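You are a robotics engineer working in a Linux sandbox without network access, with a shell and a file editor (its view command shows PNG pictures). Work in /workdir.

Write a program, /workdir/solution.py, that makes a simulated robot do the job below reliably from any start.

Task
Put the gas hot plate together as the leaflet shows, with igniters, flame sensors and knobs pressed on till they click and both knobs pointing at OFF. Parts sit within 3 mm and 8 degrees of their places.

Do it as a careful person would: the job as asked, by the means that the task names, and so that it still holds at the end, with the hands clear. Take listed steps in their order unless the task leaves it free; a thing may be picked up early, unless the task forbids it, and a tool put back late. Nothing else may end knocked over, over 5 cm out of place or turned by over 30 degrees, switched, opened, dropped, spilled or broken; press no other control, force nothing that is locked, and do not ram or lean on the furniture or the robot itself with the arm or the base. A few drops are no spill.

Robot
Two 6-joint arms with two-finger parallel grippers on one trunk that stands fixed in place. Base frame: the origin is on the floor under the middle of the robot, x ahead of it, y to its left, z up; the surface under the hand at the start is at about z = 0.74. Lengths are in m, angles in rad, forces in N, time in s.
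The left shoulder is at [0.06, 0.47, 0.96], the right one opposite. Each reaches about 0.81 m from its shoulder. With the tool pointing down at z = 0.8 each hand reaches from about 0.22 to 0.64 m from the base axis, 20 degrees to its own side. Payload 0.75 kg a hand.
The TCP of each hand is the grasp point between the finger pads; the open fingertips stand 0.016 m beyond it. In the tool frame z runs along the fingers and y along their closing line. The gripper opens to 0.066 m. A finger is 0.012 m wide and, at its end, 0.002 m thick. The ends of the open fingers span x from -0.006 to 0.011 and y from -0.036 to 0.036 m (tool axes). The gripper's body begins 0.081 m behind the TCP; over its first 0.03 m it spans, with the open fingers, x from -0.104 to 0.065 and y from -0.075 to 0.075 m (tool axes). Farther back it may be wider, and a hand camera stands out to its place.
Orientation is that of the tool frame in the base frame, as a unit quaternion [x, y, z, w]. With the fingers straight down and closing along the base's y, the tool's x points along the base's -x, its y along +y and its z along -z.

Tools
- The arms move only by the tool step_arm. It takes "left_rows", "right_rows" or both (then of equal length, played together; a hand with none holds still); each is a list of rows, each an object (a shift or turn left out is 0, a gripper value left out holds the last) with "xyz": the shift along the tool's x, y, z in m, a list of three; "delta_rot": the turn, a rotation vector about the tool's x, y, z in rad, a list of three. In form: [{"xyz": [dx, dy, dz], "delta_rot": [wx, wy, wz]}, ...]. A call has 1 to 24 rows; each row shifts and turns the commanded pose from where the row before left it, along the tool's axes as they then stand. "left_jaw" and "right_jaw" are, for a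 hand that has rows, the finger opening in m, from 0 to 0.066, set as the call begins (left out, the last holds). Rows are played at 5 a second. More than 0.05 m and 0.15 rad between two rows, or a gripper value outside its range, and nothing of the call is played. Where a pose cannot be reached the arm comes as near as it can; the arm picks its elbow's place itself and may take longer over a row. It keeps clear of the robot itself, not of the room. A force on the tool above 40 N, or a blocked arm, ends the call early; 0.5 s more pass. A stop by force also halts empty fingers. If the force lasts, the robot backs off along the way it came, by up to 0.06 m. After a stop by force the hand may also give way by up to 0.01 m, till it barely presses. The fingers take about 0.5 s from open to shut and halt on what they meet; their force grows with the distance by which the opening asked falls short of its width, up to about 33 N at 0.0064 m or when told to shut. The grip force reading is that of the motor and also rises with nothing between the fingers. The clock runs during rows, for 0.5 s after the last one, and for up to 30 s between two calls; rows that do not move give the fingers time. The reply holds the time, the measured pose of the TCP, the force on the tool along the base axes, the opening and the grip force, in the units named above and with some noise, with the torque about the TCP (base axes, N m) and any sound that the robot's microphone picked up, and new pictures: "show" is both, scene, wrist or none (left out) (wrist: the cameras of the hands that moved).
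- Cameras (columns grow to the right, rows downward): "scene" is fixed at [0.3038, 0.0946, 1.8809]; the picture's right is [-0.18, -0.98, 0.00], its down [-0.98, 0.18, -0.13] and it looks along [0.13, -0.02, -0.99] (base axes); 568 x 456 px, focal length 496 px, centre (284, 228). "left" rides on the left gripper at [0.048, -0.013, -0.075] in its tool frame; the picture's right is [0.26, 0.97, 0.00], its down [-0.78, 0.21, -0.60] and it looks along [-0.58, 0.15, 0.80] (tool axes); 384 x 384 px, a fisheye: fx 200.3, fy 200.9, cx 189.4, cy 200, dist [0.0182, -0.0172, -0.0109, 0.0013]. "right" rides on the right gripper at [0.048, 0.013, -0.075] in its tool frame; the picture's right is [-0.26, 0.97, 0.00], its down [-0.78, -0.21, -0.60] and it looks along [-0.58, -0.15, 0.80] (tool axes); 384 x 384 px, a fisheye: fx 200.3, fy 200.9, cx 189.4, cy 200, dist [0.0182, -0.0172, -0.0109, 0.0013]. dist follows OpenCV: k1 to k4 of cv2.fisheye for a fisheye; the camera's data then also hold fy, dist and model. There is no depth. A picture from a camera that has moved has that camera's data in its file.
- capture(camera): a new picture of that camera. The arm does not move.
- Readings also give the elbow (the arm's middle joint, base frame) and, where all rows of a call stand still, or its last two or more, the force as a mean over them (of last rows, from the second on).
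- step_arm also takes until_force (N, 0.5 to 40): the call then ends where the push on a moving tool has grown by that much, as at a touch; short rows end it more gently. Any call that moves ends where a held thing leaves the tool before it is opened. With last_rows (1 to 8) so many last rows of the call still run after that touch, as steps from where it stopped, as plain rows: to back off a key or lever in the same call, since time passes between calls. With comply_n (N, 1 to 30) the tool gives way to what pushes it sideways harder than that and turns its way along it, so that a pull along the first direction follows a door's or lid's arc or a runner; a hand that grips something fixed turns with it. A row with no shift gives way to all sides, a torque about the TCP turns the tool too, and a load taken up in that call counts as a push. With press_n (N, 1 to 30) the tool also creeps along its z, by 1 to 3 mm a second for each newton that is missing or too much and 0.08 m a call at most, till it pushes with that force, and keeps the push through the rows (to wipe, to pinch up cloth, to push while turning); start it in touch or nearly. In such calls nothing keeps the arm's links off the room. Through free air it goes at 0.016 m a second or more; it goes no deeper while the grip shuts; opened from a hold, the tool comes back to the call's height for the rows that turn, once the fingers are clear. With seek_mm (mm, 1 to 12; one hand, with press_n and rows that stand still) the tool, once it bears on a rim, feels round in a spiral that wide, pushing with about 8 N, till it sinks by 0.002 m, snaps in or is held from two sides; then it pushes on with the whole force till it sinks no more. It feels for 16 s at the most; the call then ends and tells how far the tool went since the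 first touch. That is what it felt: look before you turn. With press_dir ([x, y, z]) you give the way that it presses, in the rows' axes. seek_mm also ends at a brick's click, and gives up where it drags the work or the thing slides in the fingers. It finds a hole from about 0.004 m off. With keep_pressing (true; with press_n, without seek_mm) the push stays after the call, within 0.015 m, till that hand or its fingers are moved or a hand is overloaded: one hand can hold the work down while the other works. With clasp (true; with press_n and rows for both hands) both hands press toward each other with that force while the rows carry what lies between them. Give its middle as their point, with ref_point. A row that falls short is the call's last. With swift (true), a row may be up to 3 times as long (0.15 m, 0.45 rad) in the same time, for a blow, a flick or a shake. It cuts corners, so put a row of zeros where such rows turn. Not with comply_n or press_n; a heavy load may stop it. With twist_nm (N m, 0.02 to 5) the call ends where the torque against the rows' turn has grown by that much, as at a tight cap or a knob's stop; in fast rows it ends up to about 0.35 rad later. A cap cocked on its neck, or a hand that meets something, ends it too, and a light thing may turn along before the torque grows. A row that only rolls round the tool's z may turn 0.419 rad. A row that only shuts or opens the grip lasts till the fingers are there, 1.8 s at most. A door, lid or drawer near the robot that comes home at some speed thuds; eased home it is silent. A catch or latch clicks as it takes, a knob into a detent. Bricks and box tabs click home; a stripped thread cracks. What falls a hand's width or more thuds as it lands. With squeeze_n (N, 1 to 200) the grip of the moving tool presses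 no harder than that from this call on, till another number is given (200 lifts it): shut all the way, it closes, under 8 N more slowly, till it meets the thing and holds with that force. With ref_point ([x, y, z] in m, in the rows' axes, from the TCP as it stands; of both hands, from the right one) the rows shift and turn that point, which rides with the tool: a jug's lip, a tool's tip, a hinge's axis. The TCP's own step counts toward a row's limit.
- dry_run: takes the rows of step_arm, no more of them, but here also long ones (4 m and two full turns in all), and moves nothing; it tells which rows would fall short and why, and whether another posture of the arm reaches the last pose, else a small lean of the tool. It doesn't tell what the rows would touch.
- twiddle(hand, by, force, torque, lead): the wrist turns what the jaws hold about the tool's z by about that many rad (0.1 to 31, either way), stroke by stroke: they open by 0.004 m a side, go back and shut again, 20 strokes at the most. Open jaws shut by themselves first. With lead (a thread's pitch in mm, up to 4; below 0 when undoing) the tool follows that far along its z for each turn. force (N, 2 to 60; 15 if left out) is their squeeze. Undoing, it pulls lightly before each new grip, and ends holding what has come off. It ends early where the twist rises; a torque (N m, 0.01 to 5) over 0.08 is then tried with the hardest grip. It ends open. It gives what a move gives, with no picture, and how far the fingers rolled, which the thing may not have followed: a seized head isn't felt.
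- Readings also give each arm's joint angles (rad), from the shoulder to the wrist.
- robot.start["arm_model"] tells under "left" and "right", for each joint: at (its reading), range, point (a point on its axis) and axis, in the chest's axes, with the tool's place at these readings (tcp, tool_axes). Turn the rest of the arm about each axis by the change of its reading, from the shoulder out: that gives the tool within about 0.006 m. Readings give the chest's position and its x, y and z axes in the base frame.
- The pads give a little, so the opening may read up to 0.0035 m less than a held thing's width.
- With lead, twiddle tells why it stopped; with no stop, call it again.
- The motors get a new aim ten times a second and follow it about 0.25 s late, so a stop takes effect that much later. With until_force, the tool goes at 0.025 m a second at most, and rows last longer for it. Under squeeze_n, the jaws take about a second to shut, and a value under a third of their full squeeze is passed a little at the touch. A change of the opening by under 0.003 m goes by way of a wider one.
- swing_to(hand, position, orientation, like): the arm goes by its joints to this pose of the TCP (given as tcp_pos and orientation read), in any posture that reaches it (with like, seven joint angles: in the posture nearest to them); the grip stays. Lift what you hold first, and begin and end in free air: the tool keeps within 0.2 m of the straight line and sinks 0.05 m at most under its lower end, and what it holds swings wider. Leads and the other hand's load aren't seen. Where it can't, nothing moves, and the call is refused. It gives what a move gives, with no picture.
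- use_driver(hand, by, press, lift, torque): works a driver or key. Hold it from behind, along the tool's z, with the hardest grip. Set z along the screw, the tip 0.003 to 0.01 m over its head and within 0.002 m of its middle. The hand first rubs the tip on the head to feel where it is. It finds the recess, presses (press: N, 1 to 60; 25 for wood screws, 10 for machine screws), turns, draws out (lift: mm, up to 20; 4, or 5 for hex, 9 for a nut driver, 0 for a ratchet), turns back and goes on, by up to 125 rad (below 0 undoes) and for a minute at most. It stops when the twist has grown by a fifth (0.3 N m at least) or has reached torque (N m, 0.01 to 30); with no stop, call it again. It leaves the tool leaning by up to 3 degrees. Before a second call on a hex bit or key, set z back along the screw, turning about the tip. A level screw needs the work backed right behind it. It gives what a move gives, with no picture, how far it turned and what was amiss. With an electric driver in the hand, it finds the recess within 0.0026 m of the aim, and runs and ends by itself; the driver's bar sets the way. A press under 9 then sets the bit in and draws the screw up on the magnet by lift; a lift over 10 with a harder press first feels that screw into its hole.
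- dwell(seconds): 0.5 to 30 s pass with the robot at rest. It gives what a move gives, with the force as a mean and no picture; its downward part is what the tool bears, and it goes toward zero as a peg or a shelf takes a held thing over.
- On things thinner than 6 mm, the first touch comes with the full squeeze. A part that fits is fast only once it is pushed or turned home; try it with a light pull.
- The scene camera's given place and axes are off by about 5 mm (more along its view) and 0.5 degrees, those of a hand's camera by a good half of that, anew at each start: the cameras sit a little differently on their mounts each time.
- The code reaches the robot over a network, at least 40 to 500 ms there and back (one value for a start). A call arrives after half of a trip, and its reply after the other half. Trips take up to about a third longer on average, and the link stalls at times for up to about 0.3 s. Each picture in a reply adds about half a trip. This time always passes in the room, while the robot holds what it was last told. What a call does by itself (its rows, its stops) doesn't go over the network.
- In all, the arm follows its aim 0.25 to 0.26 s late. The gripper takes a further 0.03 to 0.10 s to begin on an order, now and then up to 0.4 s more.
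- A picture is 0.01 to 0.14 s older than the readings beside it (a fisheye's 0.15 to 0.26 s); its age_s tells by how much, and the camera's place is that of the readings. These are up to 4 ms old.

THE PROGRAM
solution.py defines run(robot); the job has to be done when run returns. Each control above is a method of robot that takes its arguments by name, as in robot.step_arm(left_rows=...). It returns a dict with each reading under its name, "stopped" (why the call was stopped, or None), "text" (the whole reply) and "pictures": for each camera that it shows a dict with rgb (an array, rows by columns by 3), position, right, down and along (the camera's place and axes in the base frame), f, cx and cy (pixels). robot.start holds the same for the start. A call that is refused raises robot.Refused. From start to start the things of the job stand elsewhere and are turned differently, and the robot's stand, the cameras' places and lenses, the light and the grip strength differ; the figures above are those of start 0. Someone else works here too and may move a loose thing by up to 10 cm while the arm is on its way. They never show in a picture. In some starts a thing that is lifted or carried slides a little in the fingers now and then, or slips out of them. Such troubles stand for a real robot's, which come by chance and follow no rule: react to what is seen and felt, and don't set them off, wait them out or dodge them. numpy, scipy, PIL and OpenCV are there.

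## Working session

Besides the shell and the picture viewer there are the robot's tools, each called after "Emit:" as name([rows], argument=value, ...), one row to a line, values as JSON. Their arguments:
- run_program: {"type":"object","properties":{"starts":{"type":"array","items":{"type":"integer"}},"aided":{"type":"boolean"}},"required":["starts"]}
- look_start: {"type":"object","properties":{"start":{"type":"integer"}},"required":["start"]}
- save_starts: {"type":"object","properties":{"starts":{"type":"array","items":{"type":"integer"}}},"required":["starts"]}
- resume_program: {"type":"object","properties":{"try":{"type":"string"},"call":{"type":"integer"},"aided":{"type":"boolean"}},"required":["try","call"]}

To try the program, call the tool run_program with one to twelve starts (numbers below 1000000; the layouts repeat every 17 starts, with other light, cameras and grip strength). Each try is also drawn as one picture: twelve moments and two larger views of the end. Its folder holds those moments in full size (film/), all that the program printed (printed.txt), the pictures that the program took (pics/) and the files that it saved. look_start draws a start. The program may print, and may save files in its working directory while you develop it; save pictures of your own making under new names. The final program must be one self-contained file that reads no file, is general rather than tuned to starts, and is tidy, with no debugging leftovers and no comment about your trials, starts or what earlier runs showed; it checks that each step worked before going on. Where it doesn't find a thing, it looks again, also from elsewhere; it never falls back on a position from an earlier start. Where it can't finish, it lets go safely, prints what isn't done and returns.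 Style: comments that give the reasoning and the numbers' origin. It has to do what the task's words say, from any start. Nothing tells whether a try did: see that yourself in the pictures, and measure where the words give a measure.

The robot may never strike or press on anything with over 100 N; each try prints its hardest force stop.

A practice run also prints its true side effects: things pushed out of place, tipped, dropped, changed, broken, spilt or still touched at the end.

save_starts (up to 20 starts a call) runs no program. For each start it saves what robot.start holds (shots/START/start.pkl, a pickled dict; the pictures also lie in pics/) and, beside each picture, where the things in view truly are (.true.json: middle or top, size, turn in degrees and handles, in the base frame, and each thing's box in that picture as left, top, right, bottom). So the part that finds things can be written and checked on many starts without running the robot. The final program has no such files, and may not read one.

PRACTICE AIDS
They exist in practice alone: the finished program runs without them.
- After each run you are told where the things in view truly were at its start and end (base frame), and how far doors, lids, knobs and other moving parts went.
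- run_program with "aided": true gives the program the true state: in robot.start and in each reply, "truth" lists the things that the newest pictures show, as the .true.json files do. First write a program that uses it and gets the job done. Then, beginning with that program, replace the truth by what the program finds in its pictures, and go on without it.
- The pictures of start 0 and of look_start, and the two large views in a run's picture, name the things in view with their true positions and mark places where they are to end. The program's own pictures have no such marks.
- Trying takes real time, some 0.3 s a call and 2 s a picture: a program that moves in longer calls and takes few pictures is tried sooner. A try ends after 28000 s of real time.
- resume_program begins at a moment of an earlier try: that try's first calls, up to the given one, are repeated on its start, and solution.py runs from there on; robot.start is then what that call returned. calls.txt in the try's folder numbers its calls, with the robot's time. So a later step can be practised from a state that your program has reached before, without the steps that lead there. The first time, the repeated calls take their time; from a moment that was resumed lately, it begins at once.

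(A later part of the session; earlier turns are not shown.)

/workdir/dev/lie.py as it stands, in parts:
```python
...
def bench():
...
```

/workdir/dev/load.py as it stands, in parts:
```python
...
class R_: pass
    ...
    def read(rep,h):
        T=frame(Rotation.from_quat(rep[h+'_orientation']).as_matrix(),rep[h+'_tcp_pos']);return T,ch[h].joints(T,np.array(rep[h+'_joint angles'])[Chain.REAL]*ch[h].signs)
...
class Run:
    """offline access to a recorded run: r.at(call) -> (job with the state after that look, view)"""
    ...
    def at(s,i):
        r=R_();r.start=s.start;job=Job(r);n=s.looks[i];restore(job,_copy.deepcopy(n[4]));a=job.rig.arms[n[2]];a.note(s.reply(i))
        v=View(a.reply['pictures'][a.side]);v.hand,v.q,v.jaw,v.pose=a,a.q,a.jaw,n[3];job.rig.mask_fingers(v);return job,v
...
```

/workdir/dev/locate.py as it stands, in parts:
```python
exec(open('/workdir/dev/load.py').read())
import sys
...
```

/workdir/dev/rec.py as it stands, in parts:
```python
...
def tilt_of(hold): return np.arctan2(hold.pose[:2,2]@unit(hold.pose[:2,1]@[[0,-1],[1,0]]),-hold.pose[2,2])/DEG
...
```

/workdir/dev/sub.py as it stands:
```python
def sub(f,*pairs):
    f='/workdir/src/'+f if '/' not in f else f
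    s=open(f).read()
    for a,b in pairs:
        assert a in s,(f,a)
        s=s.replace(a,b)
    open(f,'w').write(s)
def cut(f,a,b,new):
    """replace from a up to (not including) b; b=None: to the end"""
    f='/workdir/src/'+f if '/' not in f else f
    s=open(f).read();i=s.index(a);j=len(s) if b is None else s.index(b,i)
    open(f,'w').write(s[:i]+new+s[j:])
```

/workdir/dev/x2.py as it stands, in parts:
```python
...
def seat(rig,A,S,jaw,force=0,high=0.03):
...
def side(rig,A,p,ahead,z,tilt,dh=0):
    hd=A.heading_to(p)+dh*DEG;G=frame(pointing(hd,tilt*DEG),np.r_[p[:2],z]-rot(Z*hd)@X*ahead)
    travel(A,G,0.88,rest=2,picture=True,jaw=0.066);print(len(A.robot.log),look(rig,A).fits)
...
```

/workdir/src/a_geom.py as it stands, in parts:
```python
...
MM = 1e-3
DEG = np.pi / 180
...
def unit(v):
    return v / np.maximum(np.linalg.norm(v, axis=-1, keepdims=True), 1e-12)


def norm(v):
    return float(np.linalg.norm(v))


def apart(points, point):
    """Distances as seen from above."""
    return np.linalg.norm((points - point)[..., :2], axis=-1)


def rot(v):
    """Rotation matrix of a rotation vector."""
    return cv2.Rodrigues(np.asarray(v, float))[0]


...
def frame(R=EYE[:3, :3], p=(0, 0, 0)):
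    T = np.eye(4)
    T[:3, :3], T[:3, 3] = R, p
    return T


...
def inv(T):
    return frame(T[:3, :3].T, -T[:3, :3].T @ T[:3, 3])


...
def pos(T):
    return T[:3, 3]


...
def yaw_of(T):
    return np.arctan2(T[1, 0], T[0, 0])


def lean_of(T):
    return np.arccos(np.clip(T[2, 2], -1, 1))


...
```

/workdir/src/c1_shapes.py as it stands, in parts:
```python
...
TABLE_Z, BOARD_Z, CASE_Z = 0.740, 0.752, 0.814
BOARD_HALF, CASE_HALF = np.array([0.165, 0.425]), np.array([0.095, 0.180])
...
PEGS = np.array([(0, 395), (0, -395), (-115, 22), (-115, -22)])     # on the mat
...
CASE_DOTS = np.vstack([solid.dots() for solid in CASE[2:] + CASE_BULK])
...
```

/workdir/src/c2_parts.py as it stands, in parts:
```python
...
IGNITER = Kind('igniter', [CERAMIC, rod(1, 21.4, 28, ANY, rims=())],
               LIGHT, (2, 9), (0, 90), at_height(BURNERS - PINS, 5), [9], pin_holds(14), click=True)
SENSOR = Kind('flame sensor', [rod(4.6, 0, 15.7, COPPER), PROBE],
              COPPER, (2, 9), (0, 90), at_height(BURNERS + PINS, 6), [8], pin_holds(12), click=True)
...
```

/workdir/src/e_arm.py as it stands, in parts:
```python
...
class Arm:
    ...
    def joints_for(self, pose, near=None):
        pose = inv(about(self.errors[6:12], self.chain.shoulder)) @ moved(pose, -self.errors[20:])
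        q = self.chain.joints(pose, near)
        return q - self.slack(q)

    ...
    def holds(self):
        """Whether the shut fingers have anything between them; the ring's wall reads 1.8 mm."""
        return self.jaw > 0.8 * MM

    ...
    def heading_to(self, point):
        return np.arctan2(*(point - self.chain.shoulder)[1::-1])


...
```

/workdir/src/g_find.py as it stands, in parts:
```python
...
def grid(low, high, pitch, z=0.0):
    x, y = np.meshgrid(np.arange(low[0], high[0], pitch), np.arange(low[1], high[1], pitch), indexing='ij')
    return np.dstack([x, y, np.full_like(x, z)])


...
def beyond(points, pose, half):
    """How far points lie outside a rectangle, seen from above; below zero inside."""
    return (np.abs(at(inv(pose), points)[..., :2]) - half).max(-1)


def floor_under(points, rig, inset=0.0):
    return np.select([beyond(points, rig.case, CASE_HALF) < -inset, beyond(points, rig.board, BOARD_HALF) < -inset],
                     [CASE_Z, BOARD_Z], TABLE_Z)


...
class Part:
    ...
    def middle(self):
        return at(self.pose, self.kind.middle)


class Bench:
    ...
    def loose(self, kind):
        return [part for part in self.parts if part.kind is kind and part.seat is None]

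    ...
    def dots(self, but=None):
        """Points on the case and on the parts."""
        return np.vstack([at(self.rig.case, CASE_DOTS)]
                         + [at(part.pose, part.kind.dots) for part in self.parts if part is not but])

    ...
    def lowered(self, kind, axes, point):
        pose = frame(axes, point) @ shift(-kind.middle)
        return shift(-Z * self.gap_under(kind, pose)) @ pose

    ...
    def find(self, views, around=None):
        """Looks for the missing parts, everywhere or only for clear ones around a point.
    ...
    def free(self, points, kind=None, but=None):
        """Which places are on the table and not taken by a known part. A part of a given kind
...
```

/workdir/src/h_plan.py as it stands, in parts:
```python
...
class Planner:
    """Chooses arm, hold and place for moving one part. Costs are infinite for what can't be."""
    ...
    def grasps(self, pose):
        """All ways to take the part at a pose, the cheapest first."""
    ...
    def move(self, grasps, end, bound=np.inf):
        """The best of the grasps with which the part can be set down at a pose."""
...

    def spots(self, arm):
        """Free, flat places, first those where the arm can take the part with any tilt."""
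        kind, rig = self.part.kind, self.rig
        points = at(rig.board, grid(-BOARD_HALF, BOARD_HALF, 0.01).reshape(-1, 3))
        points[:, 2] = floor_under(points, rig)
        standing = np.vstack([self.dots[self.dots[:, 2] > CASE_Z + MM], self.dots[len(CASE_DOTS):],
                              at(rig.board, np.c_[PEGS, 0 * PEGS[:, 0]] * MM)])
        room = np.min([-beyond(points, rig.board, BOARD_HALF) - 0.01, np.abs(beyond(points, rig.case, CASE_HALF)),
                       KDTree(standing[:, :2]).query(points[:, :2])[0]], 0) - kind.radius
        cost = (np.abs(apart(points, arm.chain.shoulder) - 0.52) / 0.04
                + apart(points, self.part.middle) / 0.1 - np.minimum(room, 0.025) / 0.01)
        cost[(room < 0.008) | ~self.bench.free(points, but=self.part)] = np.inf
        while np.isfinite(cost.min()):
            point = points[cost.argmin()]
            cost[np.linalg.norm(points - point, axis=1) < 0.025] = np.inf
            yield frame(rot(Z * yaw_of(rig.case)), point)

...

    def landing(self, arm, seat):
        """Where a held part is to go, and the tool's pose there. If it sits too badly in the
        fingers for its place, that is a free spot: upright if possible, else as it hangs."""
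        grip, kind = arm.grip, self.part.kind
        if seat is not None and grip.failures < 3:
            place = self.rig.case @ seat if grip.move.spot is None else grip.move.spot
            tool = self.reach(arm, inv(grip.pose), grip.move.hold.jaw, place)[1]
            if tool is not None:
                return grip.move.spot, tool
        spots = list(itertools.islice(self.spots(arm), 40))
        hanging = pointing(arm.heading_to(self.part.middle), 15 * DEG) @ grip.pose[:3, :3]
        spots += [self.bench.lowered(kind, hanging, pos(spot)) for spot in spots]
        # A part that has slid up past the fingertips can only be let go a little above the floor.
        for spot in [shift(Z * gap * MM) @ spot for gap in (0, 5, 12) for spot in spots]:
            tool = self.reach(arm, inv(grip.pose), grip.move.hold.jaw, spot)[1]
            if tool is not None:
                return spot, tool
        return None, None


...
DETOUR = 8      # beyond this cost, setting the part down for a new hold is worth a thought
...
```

View /tmp/p.png

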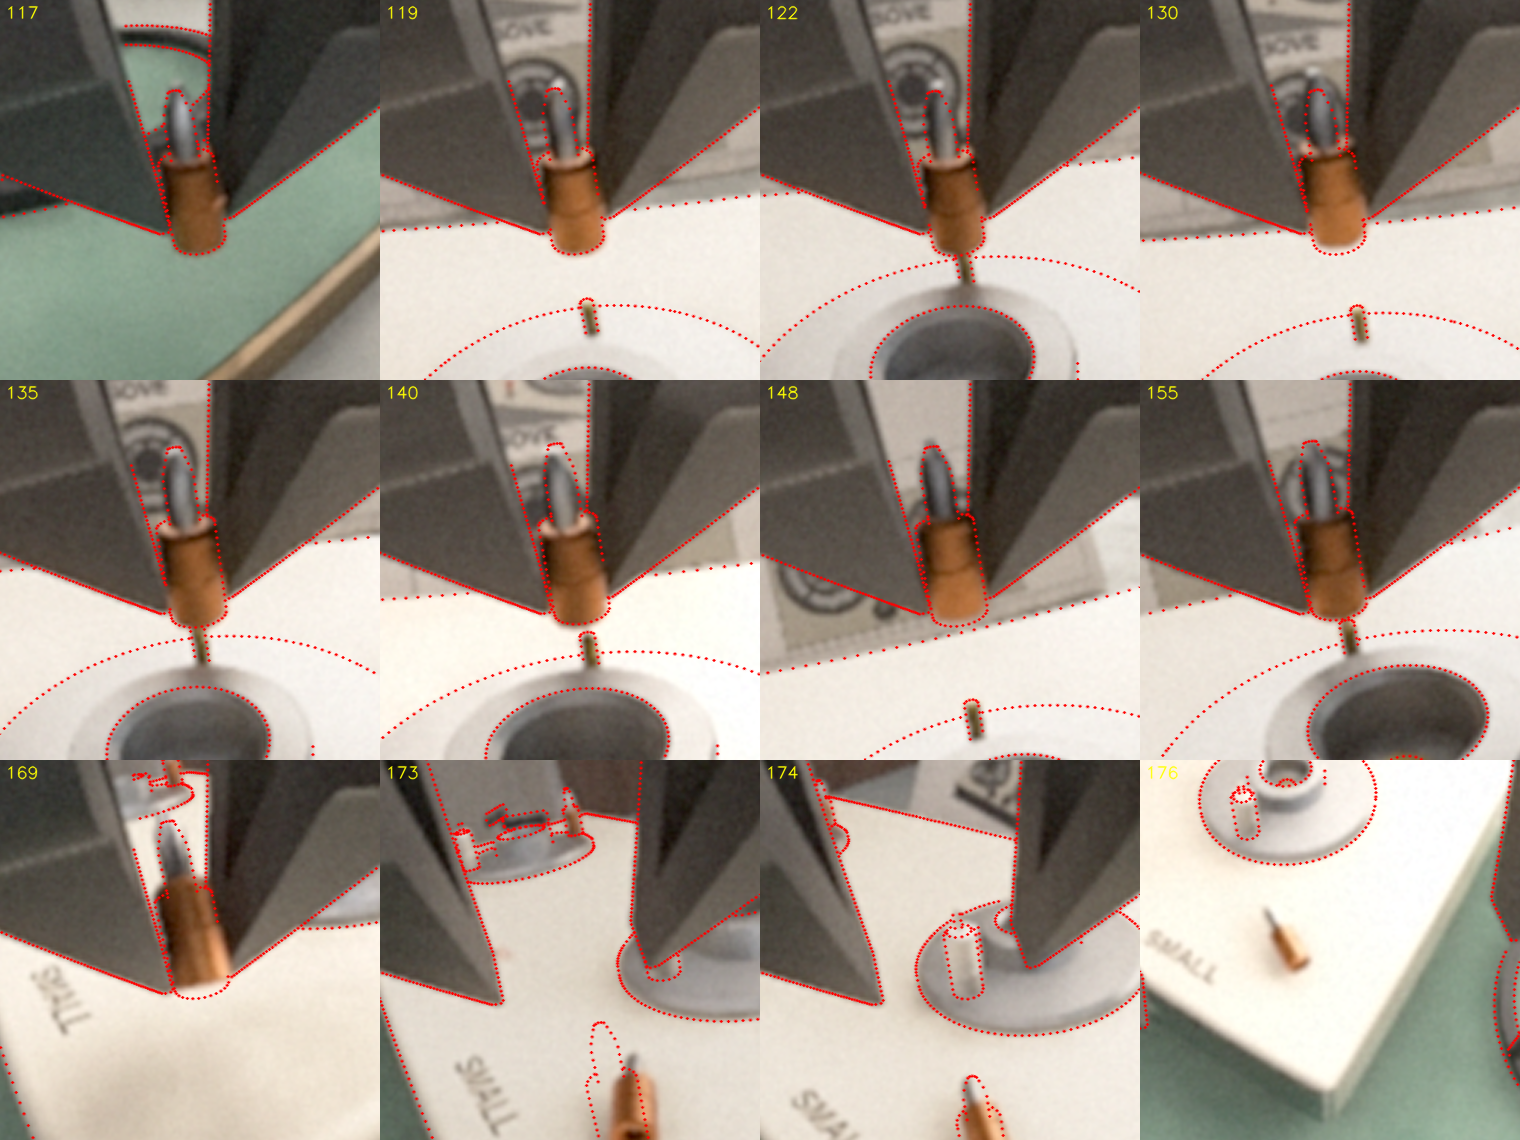

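```bash
cd /workdir && export OMP_NUM_THREADS=1 OPENBLAS_NUM_THREADS=1 && cat > dev/presses.py <<'E'
import glob,re,sys
for f in sorted(glob.glob('/workdir/runs/02[2-9]_start*/trace.txt')+glob.glob('/workdir/runs/0[3-9]*_start*/trace.txt')):
    if len(sys.argv)>1 and not any(a in f for a in sys.argv[1:]): continue
    kind=None;route='';row=None;miss=''
    for l in open(f):
        if '=== mount' in l: kind=l.split('mount ')[1].split(' cpu')[0]
        if ' route ' in l: route=' '.join(re.findall(r'(left|right) tilt (-?\d+)',l)[0]) if 'tilt' in l else ''
        if not kind or not any(k in kind for k in ('igniter','sensor','knob')): continue
        if 'miss [' in l: miss=l.split('grip ')[1].strip()
        if ' land ' in l: row=[f.split('/')[-2],l.split()[0],kind,route,'land',l.split('True')[-1].strip(),'|',miss]
        elif row and ' seek ' in l: row.insert(-2,'seek'+l.split('seek')[1].strip())
        elif row and 'snap' in l: row.insert(-2,'SNAP')
        elif row and ('look@' in l or 'MISHAP' in l):
            if 'MISHAP' in l: row.insert(-2,'FAIL')
            print(re.sub(' +',' ',' '.join(row)));row=None
        if 'heard: snap' in l and not row and ' land ' not in l: pend=True
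E
python3 dev/presses.py > /tmp/presses.txt; wc -l /tmp/presses.txt; grep -c seek /tmp/presses.txt; grep seek /tmp/presses.txt | cut -c1-215 | sed 's/flame sensor/S/;s/igniter/I/;s/_start/:/' | sed 's/ n[0-9] / /;s/miss \[\([^]]*\)\]/m \1/'
```

```text
158 /tmp/presses.txt
85
022:34 52 I -95 right 20 land [1.3 0.3 1.4] SNAP seek10 [ 1.1 0.3 -0.4] | [-1. -0.1 -1. -0.1 1. 0.1] q0.77 w8.4 m -0.2 -0.5 11. -0.3 0.3 -0. 
022:34 74 S 95 left 25 land [ 1.3 -0.2 0.6] SNAP seek10 [ 2.6 -0.8 -1.6] | [-0.2 0.3 -0.8 -0.1 1.4 0.1] q0.86 w8.4 m  0.6 0.1 12. 0.2 0.5 0. 
022:34 286 knob 30 left 25 land [0.7 0.6 1.3] SNAP seek10 [ 1.6 0.4 -0.8] | [ 0.1 0.1 -0.7 0. 0.6 0.3] q0.60 w10.8 m  0.3 -0.2 13. 0.1 0.4 0.6
022:37 66 S 95 left 20 land [1. 0.2 1.4] SNAP seek10 [ 1.8 -0.3 -1.9] | [-0.8 0.1 0.7 -1. -1.4 0.5] q0.76 w8.6 m  0.9 0.7 10.4 -0. -0.8 -0. 
022:37 251 knob 30 left 10 land [0.6 0.6 0.5] SNAP seek10 [ 1.2 0.2 -1.5] | [-0.7 0.2 -0.6 -0.3 -0.4 0.1] q0.62 w10.9 m -0.7 -0.6 12.4 -0. 0.5 -0.2
022:39 74 S 95 left 20 land [ 1.4 -0.2 2.2] SNAP seek10 [ 2.7 -0.9 -2.5] | [-0.3 0.3 -0.8 -0.7 -0.7 0.5] q0.72 w8.6 m -0.4 0.4 10.4 0.4 0.5 -0. 
022:39 102 S -95 right 40 land [ 0.7 -0.9 1.5] SNAP seek10 [ 2.5 0.6 -1.8] | [ 0.6 -0.2 -0.9 -0.3 1.9 0.3] q0.73 w8.6 m -0.7 -0.6 8.3 -0.2 1. -0. 
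022:39 323 knob -30 right 45 land [ 2.6 -0.7 0.3] SNAP seek10 [ 2.9 0. -1.2] | [-0.2 -0.2 1. -0.8 -1.1 -0.7] q0.41 w11.1 m -0.3 -0.9 11.8 0.2 -0.1 0.6
022:41 85 S 95 left 20 land [ 0.7 -0.2 1.7] SNAP seek10 [ 1.7 -0.7 -2. ] | [-0.8 0.2 -0. -0.5 -1.4 0.2] q0.60 w8.6 m -0.1 -0.6 10.7 -0.1 -0.2 -0. 
022:41 109 S -95 right 20 land [ 0.4 -0.1 -0.1] SNAP seek10 [ 1.3 0.2 -1.2] | [ 0.4 -0.1 1.3 1.1 -2.3 -0.5] q0.68 w8.6 m  0.5 -0.1 9.8 -0.1 -0.1 0. 
022:42 55 I 95 left 10 land [-0.4 0.1 1.6] SNAP seek10 [ 0.4 -0.1 0.5] | [-1.1 0.2 -0.4 -0. 0.3 -0.1] q0.75 w8.3 m  0.2 -0.3 11.3 -0.1 0.2 0. 
022:42 87 I -95 right 25 land [ 0.1 -0.6 2.3] SNAP seek10 [ 1. -0. 0.2] | [ 1.1 -0.3 -3. -1.1 1.3 0.4] q0.64 w8.7 m  0.4 0.3 13.5 0.2 0.6 -0. 
022:42 107 S 95 left 10 land [0.1 0.1 1. ] SNAP seek10 [ 1.1 -0.4 -2.5] | [-0.3 0.1 -0.4 -0.5 -1.5 0.1] q0.76 w8.7 m -0.3 0.7 10.8 0.5 0.5 0. 
022:44 59 I -95 right 20 land [0.4 0.3 7.8] SNAP seek10 [0.6 0.3 0.9] | [-0.1 -0.1 -0.4 -0.5 0.1 0.3] q0.72 w8.3 m  1. -0.1 11.9 -0.1 -0.3 0. 
022:44 80 S 95 left 25 land [ 0.9 -0.6 5.5] SNAP seek10 [ 3.2 -1.3 -2.3] | [-1.4 0.6 -1.3 0.3 0.9 -0.2] q0.68 w8.6 m -0.6 0.3 9. 0.2 0.2 0. 
022:44 107 S -95 right 30 land [ 1.2 -0.2 0.4] seek10 [ 1.8 0.4 -0.1] SNAP seek18 [ 3.7 1.1 -2.8] | [-2. -0.2 -0.5 0.1 -0.8 0. ] q0.78 w8.6 m -0.1 -1.2 9.6 -0.1 0.5 0. 
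022:44 371 knob 30 left 20 land [1. 0.8 2.1] SNAP seek10 [ 1.2 0.4 -1.8] | [-0.3 0.2 -0.5 -0.2 0.6 0.9] q0.63 w10.9 m  0.2 0.4 11.6 0.1 0. -0.1
022:44 397 knob -30 right -30 land [-0.2 -0.2 3.5] SNAP seek10 [0.9 0.4 0.6] | [-1.5 -0.4 -1.7 0.4 -1.1 -4.2] q0.60 w10.9 m  0.2 0.4 13. 0.1 -0.2 0.6
022:45 106 S -95 right 10 land [-0.2 -0.5 1.6] SNAP seek10 [ 0.7 -0.3 -1.3] | [-0.4 -0.2 -0.3 0.5 1.1 -0.1] q0.57 w8.4 m  0. 0.7 10.6 -0.1 0.2 0. 
022:45 349 knob 30 right 20 land [ 1.5 -0.1 -0.5] SNAP seek10 [ 2. 0.4 -2. ] | [-1.2 -0. 0.1 -0.2 -1.7 -0.5] q0.75 w10.9 m  0.6 -0.2 11.9 -0.1 -0.2 0.2
022:45 373 knob -30 right 0 land [0.1 0.1 0. ] SNAP seek10 [ 0.1 0.6 -1.2] | [ 0.4 -0.1 1.2 0.5 -1.6 -1. ] q0.72 w10.9 m -0.6 0.3 12.5 -0.3 0.4 0.5
022:46 93 S -95 right 30 land [ 1. -0.3 0.3] SNAP seek10 [ 2.1 0.3 -1.2] | [-0.7 -0.3 -0.8 0.2 -0. -0.1] q0.67 w8.6 m -0.6 -0.1 10. -0.4 -0.3 -0. 
024:51 439 knob 30 right 45 land [ 1.9 -0.4 0.7] SNAP seek10 [ 1.6 -0.4 -0.3] | [-0.7 -0.3 -0.4 -0.8 0.6 -0.6] q0.47 w11.0 m  0. -0.2 10.9 0.3 0.3 -0.2
024:56 35 I 95 left 10 land [-0.4 0.4 1.1] SNAP seek10 [ 0.4 -0.3 -0.1] | [-0.2 0.2 0.2 0.2 1.5 -0.1] q0.81 w8.4 m -0.3 -1. 11.7 0. 0.4 0. 
024:56 61 I -95 right 30 land [1.5 2.1 9.6] seek10 [5.9 2.2 1. ] seek18 [ 8.5 11. 1. ] FAIL | [-0.9 -0. -1. 0.3 -0.8 -0.3] q0.60 w8.8 m  0. -0.4 10.4 -0. 0.2 0. 
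024:56 88 S 95 left 20 land [ 1. -0.3 -0. ] SNAP seek10 [ 2.1 -0.6 -2.3] | [-0.6 0.3 -0.7 0.2 -0.2 -0.1] q0.72 w8.4 m -0.3 0.6 9.9 0.3 0.6 0. 
024:56 133 S -95 right 40 land [ 1.2 -0.4 2.2] SNAP seek10 [ 2. 0.2 -1.5] | [-0.6 -0.2 -0.7 0. -0.2 -0.1] q0.75 w8.8 m -0.4 -0.4 10.9 -0.7 0.6 -0. 
024:57 55 I -95 right 30 land [ 0.1 -0.5 5.7] SNAP seek10 [-0.1 -0.3 1. ] | [-0.3 -0.1 -0.4 -0.3 -0.4 0.2] q0.82 w8.4 m  0.4 -0.3 11.6 0.1 0.1 0. 
024:57 82 S 95 left 45 land [1.1 0.6 1.2] SNAP seek10 [ 1.9 0.3 -1.1] | [-0.5 0.1 -0.3 -0.1 -0.9 -0.3] q0.85 w8.5 m  0.6 -0.5 10.8 -0.5 0.4 0. 
024:57 107 S -95 right 40 land [-0.1 -0.6 2. ] SNAP seek10 [ 1.3 0.5 -0.6] | [-0.2 -0.1 0.2 0.5 -0.1 -0.5] q0.76 w8.7 m -0.1 -0.8 9.9 -0.3 0.2 -0. 
024:60 45 I 95 left 20 land [ 0.7 -1.4 7.4] SNAP seek10 [ 0.5 -0.9 0.6] | [-1.8 0.2 -1.7 0.5 0.2 -0.4] q0.66 w8.7 m -0.1 0.4 12. 0.3 0.3 0. 
024:60 116 S -95 right 25 land [ 1.7 -1.2 0.4] SNAP seek10 [ 2.9 -0.6 -2.5] | [-1.3 -0.4 -0.8 0.4 -0. -0.1] q0.75 w8.7 m  0.2 -0.1 9.8 -0.1 0.1 0. 
024:60 395 knob -30 right 10 land [2.4 1. 2.9] SNAP seek10 [ 1.6 1.1 -2.6] | [0.1 0. 1. 1. 3. 3.7] q0.59 w10.9 m  1.1 0.3 12.8 0.1 0.9 -0.8
024:64 95 S 95 left 45 land [0.4 0.7 1.9] SNAP seek10 [ 1.6 -0.2 -0.7] | [ 0.2 0.2 0.3 -0.1 -0.3 -0.6] q0.76 w8.4 m -0.1 -0.5 11.3 0.6 0. 0. 
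024:64 453 knob 30 left 25 land [0.9 0. 0.3] SNAP seek10 [ 1.6 -0.2 -1.2] | [-0.4 0.2 0.4 -0.3 0.1 0.3] q0.65 w10.5 m  0.7 0.5 14. 0.6 -0.3 -0.1
024:64 484 knob -30 right 40 land [ 1.8 -0.8 1.3] SNAP seek10 [ 2.3 -0.1 -1.2] | [-0.2 -0.2 -0.1 -0.7 0.2 -1.5] q0.49 w10.8 m -0.4 0.2 12.1 -0.6 -0.2 0.1
025:68 80 S 95 left 25 land [1. 0.1 2. ] SNAP seek10 [ 2.5 -0.8 -2.3] | [-0.4 0.3 -0.6 -0.2 0.1 0.2] q0.81 w8.7 m  0.1 -0.3 11.3 0.2 0.1 -0. 
025:68 304 knob 30 left 30 land [1.4 0.5 0.5] SNAP seek10 [ 1.4 -0.1 -1.1] | [ 0.2 0.2 -0.5 -0.3 -0.1 -0.9] q0.56 w11.0 m  0.2 0.2 13. 0. 0.1 -0. 
025:68 333 knob -30 right 25 land [ 0.9 -0.1 1.6] SNAP seek10 [ 1. 0.1 -0.7] | [-0.2 -0.2 -0.6 -0.1 -1.3 -0.2] q0.53 w10.7 m  0.8 0.6 13.9 0.1 -0.2 -0.1
025:69 38 I 95 left 20 land [ 0.3 -0.3 8.3] SNAP seek10 [-0.3 -0.1 1.4] | [-1.4 0. -1.5 0.1 0.4 -0.1] q0.64 w8.2 m  0.2 0.2 12.1 0.3 0.1 -0. 
025:69 77 I -95 right -45 land [ 6.9 0.8 11.6] seek10 [4.8 0. 9.2] FAIL | [ 3.6 -2.4 -4. 3.2 0.8 -2.3] q0.72 w8.5 m  0. 0.3 16.4 -0.4 1.8 -0. 
025:69 110 S 95 left 35 land [1.3 0.4 2.1] SNAP seek10 [ 2.7 -0. -1.4] | [-0.1 0.3 -0.3 -0.1 0.5 0.1] q0.75 w8.5 m  0. 0.5 10. 0.4 0.4 0. 
025:69 138 S -95 right 25 land [ 0.1 1.4 -0.4] seek10 [ 1.4 2. -1.3] seek18 [ 1.4 2. -1.3] FAIL | [-0.7 0.4 1. 2.1 -0.2 -1.7] q0.27 w8.5 m -0.7 -0.3 10.3 -1. 0. -0. 
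025:69 150 S -95 right 25 land [0.9 1.7 1.2] seek10 [ 1.5 1.7 -0.7] seek18 [ 2. 2.4 -1.3] FAIL | [-1.1 0.3 0.6 3.3 -0.1 -2.4] q0.29 w8.5 m -0.1 -0.3 11.6 -1.5 1.3 -0. 
025:69 168 S -95 right 25 land [-0.2 -0.2 4.3] seek10 [-0.5 -0.2 3. ] seek18 [-0.9 -0.6 3.4] FAIL | [ 1.6 -0.7 -2.7 11.6 -12.7 -3.6] q0.44 w8.5 m  0.1 -0.2 14.6 -0.4 -0.6 0. 
025:69 224 S -95 right 25 land [3.5 1.5 3.2] seek10 [11. 5.3 -0.9] seek18 [14.2 2.6 -0.8] FAIL | [ 2.4 -1.4 -6. 5.1 -2.6 -2.6] q0.53 w8.5 m  0.7 0.4 12.3 -0.4 1.2 0. 
025:69 242 S -95 right 25 land [2. 0.3 4.6] seek10 [ 7.2 13.2 1.8] seek18 [ 5.3 14.6 1.8] FAIL | [ 2.2 -2. -9.3 3.3 1.3 -2.5] q0.62 w8.2 m -0.5 0.8 11.3 -0.3 0.4 0. 
025:69 258 S -95 right 25 land [ 2.5 -0.8 4.2] seek10 [9.7 5.6 2.9] seek18 [10.6 -5.1 3.2] FAIL | [ -0.3 -3.1 -11.4 0.7 7.1 -2.8] q0.47 w5.8 m  0.6 -0.5 10.6 -0.5 1.5 -0. 
025:74 33 I 95 left 10 land [ 4.2 -1.2 8.7] seek10 [ 9.7 -3.3 0.4] seek18 [ 9.1 -7.4 0.1] FAIL | [-0.1 0.1 0.8 0.4 1.3 -0.1] q0.77 w8.3 m  0.4 0.2 12.8 0.3 0.7 0. 
025:74 66 I -95 right 30 land [0.4 0.5 7.6] SNAP seek10 [0.4 0.4 0.7] | [ 0.4 -0.1 -0.5 -0.1 0.8 0.1] q0.72 w8.3 m -0. 0.3 10.7 0. 0.1 0. 
025:74 91 S 95 left 45 land [2. 0.9 2.7] SNAP seek10 [ 2.8 0.2 -1.3] | [-0.6 0.3 -0.9 -0.3 -1.3 -0.4] q0.75 w8.6 m  0.8 0.4 10.8 -0.1 0.2 0. 
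025:74 116 S -95 right 40 land [ 0.5 -0.4 0.1] SNAP seek10 [ 1.8 -0. -1.3] | [-1.9 -0.1 -0.1 0.5 -0. -0.5] q0.60 w8.6 m -0.7 -0.1 8.3 0.1 0.5 0. 
025:74 333 knob 30 left 10 land [0.6 0.4 2.6] SNAP seek10 [ 0.9 -0.1 -1.4] | [-0.8 0.1 0.3 -1.4 -1.2 -1.1] q0.55 w10.9 m  0.7 0.1 13.5 0.7 0.1 0.3
025:75 95 S 95 left 20 land [0.6 0.3 2.4] SNAP seek10 [ 1.4 -0.6 -1.1] | [ 0.9 0.1 -0.3 -0.8 -0.9 0.5] q0.80 w8.4 m  0.9 -0.4 10.7 -0.3 -1.1 0. 
025:75 121 S -95 right 20 land [ 0.6 -0.5 0.9] SNAP seek10 [ 1.5 0.4 -1.3] | [-0.9 -0.4 0.4 0.3 1.1 0.1] q0.73 w8.4 m -0.5 0. 11.3 -0.5 0.4 -0. 
025:75 338 knob 30 left 0 land [ 1.3 -1. 8.6] seek10 [ 0.7 -0.4 -0.8] SNAP seek18 [ 0.5 -0.3 -1.3] | [ 0.8 0.1 -0.6 -0.8 -0.1 2.4] q0.58 w10.7 m -0.2 -0.1 12.8 0.7 -0. 0.4
025:75 363 knob -30 right 10 land [ 0.4 -0.2 4.1] SNAP seek10 [ 0.6 0.2 -1.6] | [ 0.3 -0. 0.3 0.7 -2.4 -0.7] q0.56 w10.7 m -0.8 0.8 13.3 -0.6 0.5 0.1
025:78 73 S 95 left 25 land [ 1.4 -0.3 0.3] SNAP seek10 [ 2.4 -1.1 -1.8] | [-0.6 0.4 -1.1 0.5 1.7 -0.3] q0.80 w8.6 m -0.4 -0.4 10.4 0.6 1. -0. 
025:78 103 S -95 right 30 land [ 1.7 -1.1 -1. ] SNAP seek10 [ 2.1 -0.1 -1.7] | [-1.4 -0.3 -0.8 0.8 -0.2 -0.5] q0.57 w8.6 m -0. 0.4 10.2 0.3 -0.9 0. 
025:78 337 knob 30 left 20 land [0.9 0.7 0.8] SNAP seek10 [ 1.2 0.2 -0.9] | [-0.5 0.2 -0.1 -1.2 -0.6 -1.5] q0.61 w10.8 m -0.5 0.2 9.1 -0.2 -0.1 0.1
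025:78 362 knob -30 right -40 land [-0.3 0.2 1.6] SNAP seek10 [ 0.1 0.8 -0.7] | [-0.2 -0.2 0.9 0. -0.3 -1. ] q0.65 w10.8 m  0.5 0.7 12.3 0.4 0.4 -0.2
025:81 52 I -95 right 30 land [1.8 3.8 9.2] seek10 [-0.9 6.4 1.8] seek18 [-1.2 15.5 0.2] FAIL | [-0.7 -0.1 -0.2 -0. 1.3 0.1] q0.89 w8.5 m  0.1 0.5 12. -0.4 0.1 -0. 
025:81 89 S 95 left 40 land [0.4 0.3 2.6] SNAP seek10 [ 1.5 -0.3 -0.6] | [-0.5 0.1 -1.7 0.2 0.3 -0.2] q0.75 w8.7 m -0.5 0.4 11.2 0.5 0.3 -0. 
025:81 423 knob -30 right 40 land [0.3 2.7 9.4] SNAP seek10 [ 2.6 0.1 -1.4] | [ 0.7 -0.3 -0.8 -0.2 0.5 0.1] q0.45 w10.8 m -0.5 0. 14.6 -0.2 0.1 -0.1
025:84 81 S 95 left 35 land [ 0.9 -2.5 6.9] SNAP seek10 [ 3.7 -0.6 -1.8] | [-1. 0.5 -2.3 0.2 1.5 -0.1] q0.76 w8.6 m -0.2 -0.2 11.1 0.2 0.3 -0. 
025:84 111 S -95 right 20 land [ 0.2 -0.7 1.6] SNAP seek10 [ 1.6 0.2 -2.5] | [ 1.1 -0.1 -0.3 0.9 -0.3 -0.6] q0.66 w8.6 m -0.7 -0.5 9.5 -0. 0.4 -0. 
025:84 359 knob 30 left 40 land [1.8 0.7 1.6] SNAP seek10 [ 2.3 -0.1 -0.7] | [ 0.6 0.4 -0.2 -0.1 0.4 -1.4] q0.52 w11.0 m -0.3 0.1 12.6 0.3 0.2 0.7
027:1005 52 I -95 right 10 land [1.9 0.5 0.2] SNAP seek10 [ 1. 0.4 -1.2] | [ 0.1 -0.2 -0.6 -0.3 1.4 0. ] q0.68 w8.8 m  0.3 0.3 12. -0.3 0.8 0. 
027:1005 95 S -95 right 10 land [ 0.5 -0.3 -0.1] SNAP seek10 [ 1.4 -0. -3.5] | [ 0.6 -0.1 -0.3 2.2 -0.8 -0.6] q0.67 w8.8 m  0.1 0.5 11. -0.3 0.2 -0. 
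027:1005 323 knob 30 left 20 land [ 0.4 0.6 -0.1] SNAP seek10 [ 1.5 0.1 -1.1] | [ 0.1 0. -0.7 -1.8 0.9 -0.5] q0.59 w10.9 m -0.3 0. 12.4 0.1 0.3 0.5
027:1005 346 knob -30 right 10 land [ 0.6 -0.4 0.7] SNAP seek10 [ 1.2 0.3 -0.8] | [-0.6 -0.1 -0.8 -0. -0.7 -0.7] q0.64 w10.9 m -0.7 -0.4 13.5 0. 0. 0.1
027:1006 44 I -95 right 10 land [ 0.9 -0.3 1. ] SNAP seek10 [0.7 0. 0.2] | [-0.4 -0.1 0.3 -0.1 0.4 0.1] q0.72 w8.4 m  0.6 -0.1 12. -0.1 0.1 0. 
027:1006 65 S 95 left 20 land [0.2 0.6 1.9] SNAP seek10 [ 1.4 -0.7 -2.3] | [-0.1 0.3 0.4 -0.9 -1.7 0.5] q0.68 w8.7 m  0.8 -0.1 10. -0.1 -2.5 0. 
027:1006 85 S -95 right 20 land [ 0.7 -0.5 1.9] SNAP seek10 [ 1.7 0.1 -2.5] | [-0.6 -0.2 -0.7 0.7 -0.6 -0.4] q0.72 w8.7 m -0.1 0.7 10.7 -0.3 -1.3 -0. 
027:1006 306 knob 30 left 10 land [0.9 0.6 2. ] SNAP seek10 [ 1.5 -0.2 -2.8] | [-0.1 0.3 0.1 -1.1 -0. -0.5] q0.60 w10.9 m  0.2 -0.1 11.2 0.4 0.3 0.1
027:1006 352 knob -30 right 20 land [ 1.5 0.5 -0. ] SNAP seek10 [ 1.4 1.2 -0.8] | [-0.7 0.5 -1.3 1.1 -7.1 -6.4] q0.63 w10.9 m -0.7 0.5 13.4 -0.7 0.2 0.1
027:1006 372 knob -30 right 20 land [ 1.5 -0.7 0.4] SNAP seek10 [ 2. 0. -2.3] | [ 0.1 0.2 -0.1 0.4 -3. -4.2] q0.67 w10.9 m -0.4 0.3 12.2 -0.1 -0.1 0.1
027:69 82 S 95 left 35 land [1.2 0.3 2.3] SNAP seek10 [ 2.2 -0.7 -1.2] | [-0.6 0.3 -0.2 0.1 -0.4 -0.2] q0.73 w8.5 m -0.1 -0.6 10.5 -0.3 0.1 -0. 
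027:69 106 S -95 right 25 land [ 1.7 -1.6 0.1] SNAP seek10 [ 2.2 -0.5 -2.2] | [-0.9 -0.3 -0.3 0.2 0.5 0. ] q0.82 w8.5 m  0.3 0.8 12.3 -0.4 -0.4 0. 
027:69 333 knob -30 right 10 land [ 1.1 -0.6 0.1] SNAP seek10 [ 1.5 0.1 -2.1] | [-1. -0.1 -0. 0.5 -1.3 -0.1] q0.65 w10.5 m  0.1 -0.3 11.6 -0.5 -0.4 0.1
027:76 80 I -95 right 20 land [0.9 0.2 1.5] SNAP seek10 [ 1.5 0.3 -0.2] | [-0.4 -0.3 -1. -0.5 1. 0.3] q0.75 w8.6 m -0.9 0.1 11. -0.4 0.1 -0. 
027:76 101 S 95 left 10 land [0.7 0.1 0.1] SNAP seek10 [ 1.7 -0.5 -2.6] | [ 0.5 0.2 0. -1.7 -0. 0.5] q0.77 w9.0 m  0.1 0.6 11. -0.1 -0. 0. 
027:76 124 S -95 right 30 land [-0.5 -0.9 4.6] seek10 [ 1.6 -0.3 -2.2] seek18 [ 4.2 0.4 -3.7] FAIL | [-1. -0.3 -0.9 0.5 0.7 -0.4] q0.57 w9.0 m -0.3 -0. 9.9 -0. 0.1 0. 
027:76 142 S -95 right 30 land [ 0.3 -0. 0.7] seek10 [-0.2 0.7 -0.2] seek18 [-1.2 0.1 0.1] FAIL | [-0.3 -0.1 -6.9 -0.4 7.3 0.2] q0.55 w8.6 m  0.5 0.7 12. -0.8 0.5 0. 
027:76 157 S -95 right 30 land [ 1.4 -0. 6.6] seek10 [ 3.9 -0.3 1.1] seek18 [5.3 0.7 0.9] FAIL | [-1.3 -0.1 -7. 0.5 5.7 -0.4] q0.55 w9.0 m  0.1 0.7 11.5 -0.1 0.1 0. 
```

```bash
cd /workdir && export OMP_NUM_THREADS=1 OPENBLAS_NUM_THREADS=1 && python3 - <<'E'
exec(open('dev/load.py').read())
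np.set_printoptions(precision=2,suppress=True,linewidth=200)
r=Run('027_start76')
job,v=r.at(176)
job.bench.find([r.at(i)[1] for i in (176,177,178,179)],np.array([.44,-.08,.82]))
p=job.bench.loose(SENSOR)[0]
print(p.pose, at(inv(job.rig.case),p.middle))
P=Planner(job.bench,p)
g=P.grasps(p.pose)
for m in g: print(m.arm.side,SENSOR.holds.index(m.hold),round(tilt_of(m.hold)),round(m.cost,1),m.arm.joints_for(m.tool))
E
```

```text
[[ 0.75 -0.43  0.5   0.44]
 [-0.43  0.25  0.87 -0.09]
 [-0.5  -0.87 -0.    0.82]
 [ 0.    0.    0.    1.  ]] [-0.05 -0.13  0.  ]
right 23 90 8.3 [ 0.8   0.88  0.95 -0.03  1.3  -0.26]
```

```bash
cd /workdir && cat dev/lie.py; grep -l "left the tool" runs/02[2357]_start*/trace.txt runs/019*/trace.txt runs/02[01]*/trace.txt 2>/dev/null; for f in runs/01[89]*/trace.txt runs/02[012357]_start*/trace.txt; do awk -v f=$f '/=== mount/{k=$4" "$5} /left the tool|left the fingers/{print f,k,$0}' $f | cut -c1-150; done; ls runs | sed 's/_start.*//' | uniq -c | tail -12
```

```text
exec(open('/workdir/dev/load.py').read())
import time
cases=[]
for run,sets in (('021_start7',((45,46,47),(50,),(52,53,54),(56,),(60,),'s')),('021_start8',((20,),(21,),(20,21),(23,),'s')),('021_start10',((18,),(22,),(18,22),(24,),'s')),('019_start1',((42,),(45,),(46,),(48,),(51,),(53,),(55,),(42,45),'s'))):
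    r=Run(run)
    L,b=layout(int(run.split('start')[1]));ig=[c for n,c,t,y in L if n=='igniter' and t>45][0]
    for s in sets:
        if s=='s':
            job,views,_=new_survey(run);j2,_=r.at(min(c for c in r.looks if c>16));job.bench.parts[:]=j2.bench.parts
        else:
            jv=[r.at(c) for c in s];job=jv[-1][0];views=[v for _,v in jv]
        p=at(job.rig.board,ig);job.bench.parts[:]=[q for q in job.bench.parts if norm(q.middle-p)>0.02]
        cases.append((run[-7:],s,job,views,p))
def bench():
    good=0;t=time.process_time()
    for name,s,job,views,p in cases:
        row=[]
        for d in ((0,0,0),(3,2,0),(-3,-2,0)):
            f=job.bench.spot(IGNITER,views,p+np.array(d)*MM);ok=f.pose[0,2]<-0.8;good+=ok
            row.append('%s q%.2f m%5.1f l%3.0f %s'%('ok ' if ok else 'BAD',f.quality,f.merit,lean_of(f.pose)/DEG,np.rint((at(f.pose,IGNITER.middle)-p)*1e3).astype(int)))
        print(name,'%-14s'%str(s),' | '.join(row))
    print(good,3*len(cases),time.process_time()-t)
if __name__=='__main__': bench()
runs/022_start46/trace.txt
runs/025_start76/trace.txt
runs/025_start81/trace.txt
runs/025_start84/trace.txt
runs/022_start46/trace.txt small cap 242   ! heard: thud stopped in row 9 (right hand): the held thing left the tool; the commanded pose is now the me
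runs/025_start76/trace.txt igniter 95 50   ! stopped in row 12 (left hand): the held thing left the tool; the commanded pose is now the measured one
runs/025_start81/trace.txt drip ring 147   ! heard: thud stopped in row 8 (right hand): the held thing left the tool; the commanded pose is now the me
runs/025_start84/trace.txt drip ring 130   ! stopped in row 8 (left hand): the held thing left the tool; the commanded pose is now the measured one
      1 015
      2 016
      1 017
      1 018
      6 019
      5 020
     11 021
      8 022
      2 023
      6 024
      8 025
      4 027
```

```bash
cd /workdir && export OMP_NUM_THREADS=1 OPENBLAS_NUM_THREADS=1 && python3 - <<'E'
exec(open('dev/sub.py').read())
cut('h_plan.py','    def spots(self, arm):','    def landing(',
'''    def spots(self, arm, distance=0.52):
        """Free, flat places, first those at a distance from the shoulder. At 0.52 m the arm can
        take a part with any forward tilt."""
        kind, rig = self.part.kind, self.rig
        points = at(rig.board, grid(-BOARD_HALF, BOARD_HALF, 0.01).reshape(-1, 3))
        points[:, 2] = floor_under(points, rig)
        standing = np.vstack([self.dots[self.dots[:, 2] > CASE_Z + MM], self.dots[len(CASE_DOTS):],
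                              at(rig.board, np.c_[PEGS, 0 * PEGS[:, 0]] * MM)])
        room = np.min([-beyond(points, rig.board, BOARD_HALF) - 0.01, np.abs(beyond(points, rig.case, CASE_HALF)),
                       KDTree(standing[:, :2]).query(points[:, :2])[0]], 0) - kind.radius
        cost = (np.abs(apart(points, arm.chain.shoulder) - distance) / 0.04
                + apart(points, self.part.middle) / 0.1 - np.minimum(room, 0.025) / 0.01)
        cost[(room < 0.008) | ~self.bench.free(points, but=self.part)] = np.inf
        while np.isfinite(cost.min()):
            point = points[cost.argmin()]
            cost[np.linalg.norm(points - point, axis=1) < 0.025] = np.inf
            yield frame(rot(Z * yaw_of(rig.case)), point)

    def onward(self, grasps, target):
        """The next move toward a target: straight there, or upright onto a spot for a better hold."""
        best = self.move(grasps, target)
        if best.cost > DETOUR and grasps:
            arm = min(self.rig.arms.values(), key=lambda arm: norm(pos(target) - arm.chain.shoulder))
            firsts = [self.move(grasps[:8], spot, best.cost - DETOUR / 2)._replace(spot=spot)
                      for spot in itertools.islice(self.spots(arm), 80)]
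            # Setting down costs half a detour; spots further down the list cost a little more.
            for _, first in sorted(enumerate(firsts), key=lambda pair: pair[1].cost + 0.05 * pair[0])[:4]:
                if first.arm:
                    cost = first.cost + DETOUR / 2 + self.move(self.grasps(first.spot), target).cost
                    if cost < best.cost:
                        best = first._replace(cost=cost)
        return best

    def route(self, seat):
        """The next move toward a seat. A part that no hold can stand up is first moved as it lies,
        nearer to the arm and turned, so that the hand can lean back over it."""
        target, grasps = self.rig.case @ seat, self.grasps(self.part.pose)
        best = self.onward(grasps, target)
        if grasps and not best.arm:
            arm, pose = grasps[0].arm, self.part.pose
            for spot, angle in itertools.product(itertools.islice(self.spots(arm, 0.4), 6), (0, 0.7, -0.7)):
                angle += arm.heading_to(pos(spot)) - np.arctan2(pose[1, 2], pose[0, 2])
                spot = self.bench.lowered(self.part.kind, rot(Z * angle) @ pose[:3, :3], pos(spot))
                first = self.move(grasps, spot)._replace(spot=spot)
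                if first.arm and self.onward(self.grasps(spot), target).arm:
                    return first
        return best

''')
E
cat > dev/liesim.py <<'E'
exec(open('/workdir/dev/load.py').read())
import time,sys
np.set_printoptions(precision=2,suppress=True,linewidth=200)
rng=np.random.default_rng(int(sys.argv[1]));N=int(sys.argv[2]);tally=collections.Counter()
runs=['027_start76','027_start69','027_start1005','025_start74','025_start75','025_start78']
R={r:Run(r) for r in runs}
for n in range(N):
    run=runs[n%len(runs)];r=R[run];job,_=r.at(min(c for c in r.looks if c>16));b=job.bench;rig=job.rig
    kind=(IGNITER,SENSOR)[n%2];seat=kind.seats[rng.integers(2)]
    p=min(b.loose(kind),key=lambda p:-p.middle[1]*seat[1,3])
    while 1:
        pt=at(rig.board,[rng.uniform(-.15,.15),np.sign(seat[1,3])*rng.uniform(0,.41),0]);pt[2]=floor_under(pt,rig)
        d=b.dots(but=p);d=d[(d[:,2]>CASE_Z+MM)|(np.arange(len(d))>=len(CASE_DOTS))]
        if apart(d,pt).min()>0.02 and abs(beyond(pt,rig.case,CASE_HALF))>0.02 and b.free(pt,but=p): break
    h=rng.uniform(-np.pi,np.pi);p.pose=b.lowered(kind,rot(Z*h)@rot(Y*np.pi/2),pt);row=[];t=time.process_time()
    for k in range(5):
        m=Planner(b,p).route(seat)
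        if not m.arm: row.append('NONE(%d grasps)'%len(Planner(b,p).grasps(p.pose)));break
        row.append('%s%.0f c%.0f%s'%(m.arm.side[0],tilt_of(m.hold),m.cost,'' if m.spot is None else ' lay' if lean_of(m.spot)>1 else ' up'))
        if m.spot is None: break
        p.pose=m.spot
    tally['none' if 'NONE' in row[-1] else 'lay' if 'lay' in row[0] else 'ok']+=1
    if 'NONE' in row[-1] or 'lay' in row[0] or len(sys.argv)>3: print(run[4:],kind.name[-6:],np.rint(at(inv(rig.board),pt)*1e3),'h%.0f'%(h/DEG),' | '.join(row),'%.0fs'%(time.process_time()-t),flush=True)
print(tally)
E
cat >> dev/load.py <<'E'
def tilt_of(hold): return np.arctan2(hold.pose[:2,2]@unit(hold.pose[:2,1]@[[0,-1],[1,0]]),-hold.pose[2,2])/DEG
E
timeout 560 python3 dev/liesim.py 0 60
```

```text
start1005 gniter [107. -14.  62.] h83 NONE(0 grasps) 0s
start76 gniter [   8. -127.   62.] h-5 r90 c10 lay | r70 c7 5s
start78 sensor [136. 205.   0.] h-27 NONE(0 grasps) 0s
start76 gniter [ 149. -389.    0.] h-14 r90 c13 lay | r70 c10 5s
start69 sensor [  77. -204.    0.] h11 NONE(0 grasps) 0s
start74 sensor [130. -47.  62.] h82 NONE(0 grasps) 0s
start69 sensor [ 127. -109.   62.] h14 NONE(0 grasps) 0s
start1005 gniter [129. -17.  62.] h84 NONE(0 grasps) 0s
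start75 gniter [ 77. 210.   0.] h154 NONE(0 grasps) 1s
start1005 gniter [109.  24.  62.] h-43 NONE(0 grasps) 0s
start74 sensor [-21. 200.   0.] h172 NONE(0 grasps) 1s
start1005 gniter [ -12. -208.    0.] h104 NONE(0 grasps) 1s
start78 sensor [124. -27.  62.] h121 NONE(0 grasps) 0s
start69 sensor [113.  36.  62.] h75 NONE(0 grasps) 0s
start1005 gniter [12. 46. 62.] h-33 NONE(0 grasps) 1s
start78 sensor [ 21. -38.  62.] h-39 NONE(0 grasps) 0s
start69 sensor [25. 16. 62.] h76 NONE(0 grasps) 0s
start1005 gniter [  98. -218.    0.] h113 NONE(0 grasps) 1s
start74 sensor [120. -35.  62.] h71 NONE(0 grasps) 1s
start78 sensor [17.  5. 62.] h77 NONE(0 grasps) 1s
start76 gniter [120. 140.  62.] h-94 NONE(0 grasps) 1s
start75 gniter [-124. -175.    0.] h-37 NONE(0 grasps) 2s
start75 gniter [  63. -346.    0.] h64 NONE(0 grasps) 1s
Counter({'ok': 37, 'none': 21, 'lay': 2})
```

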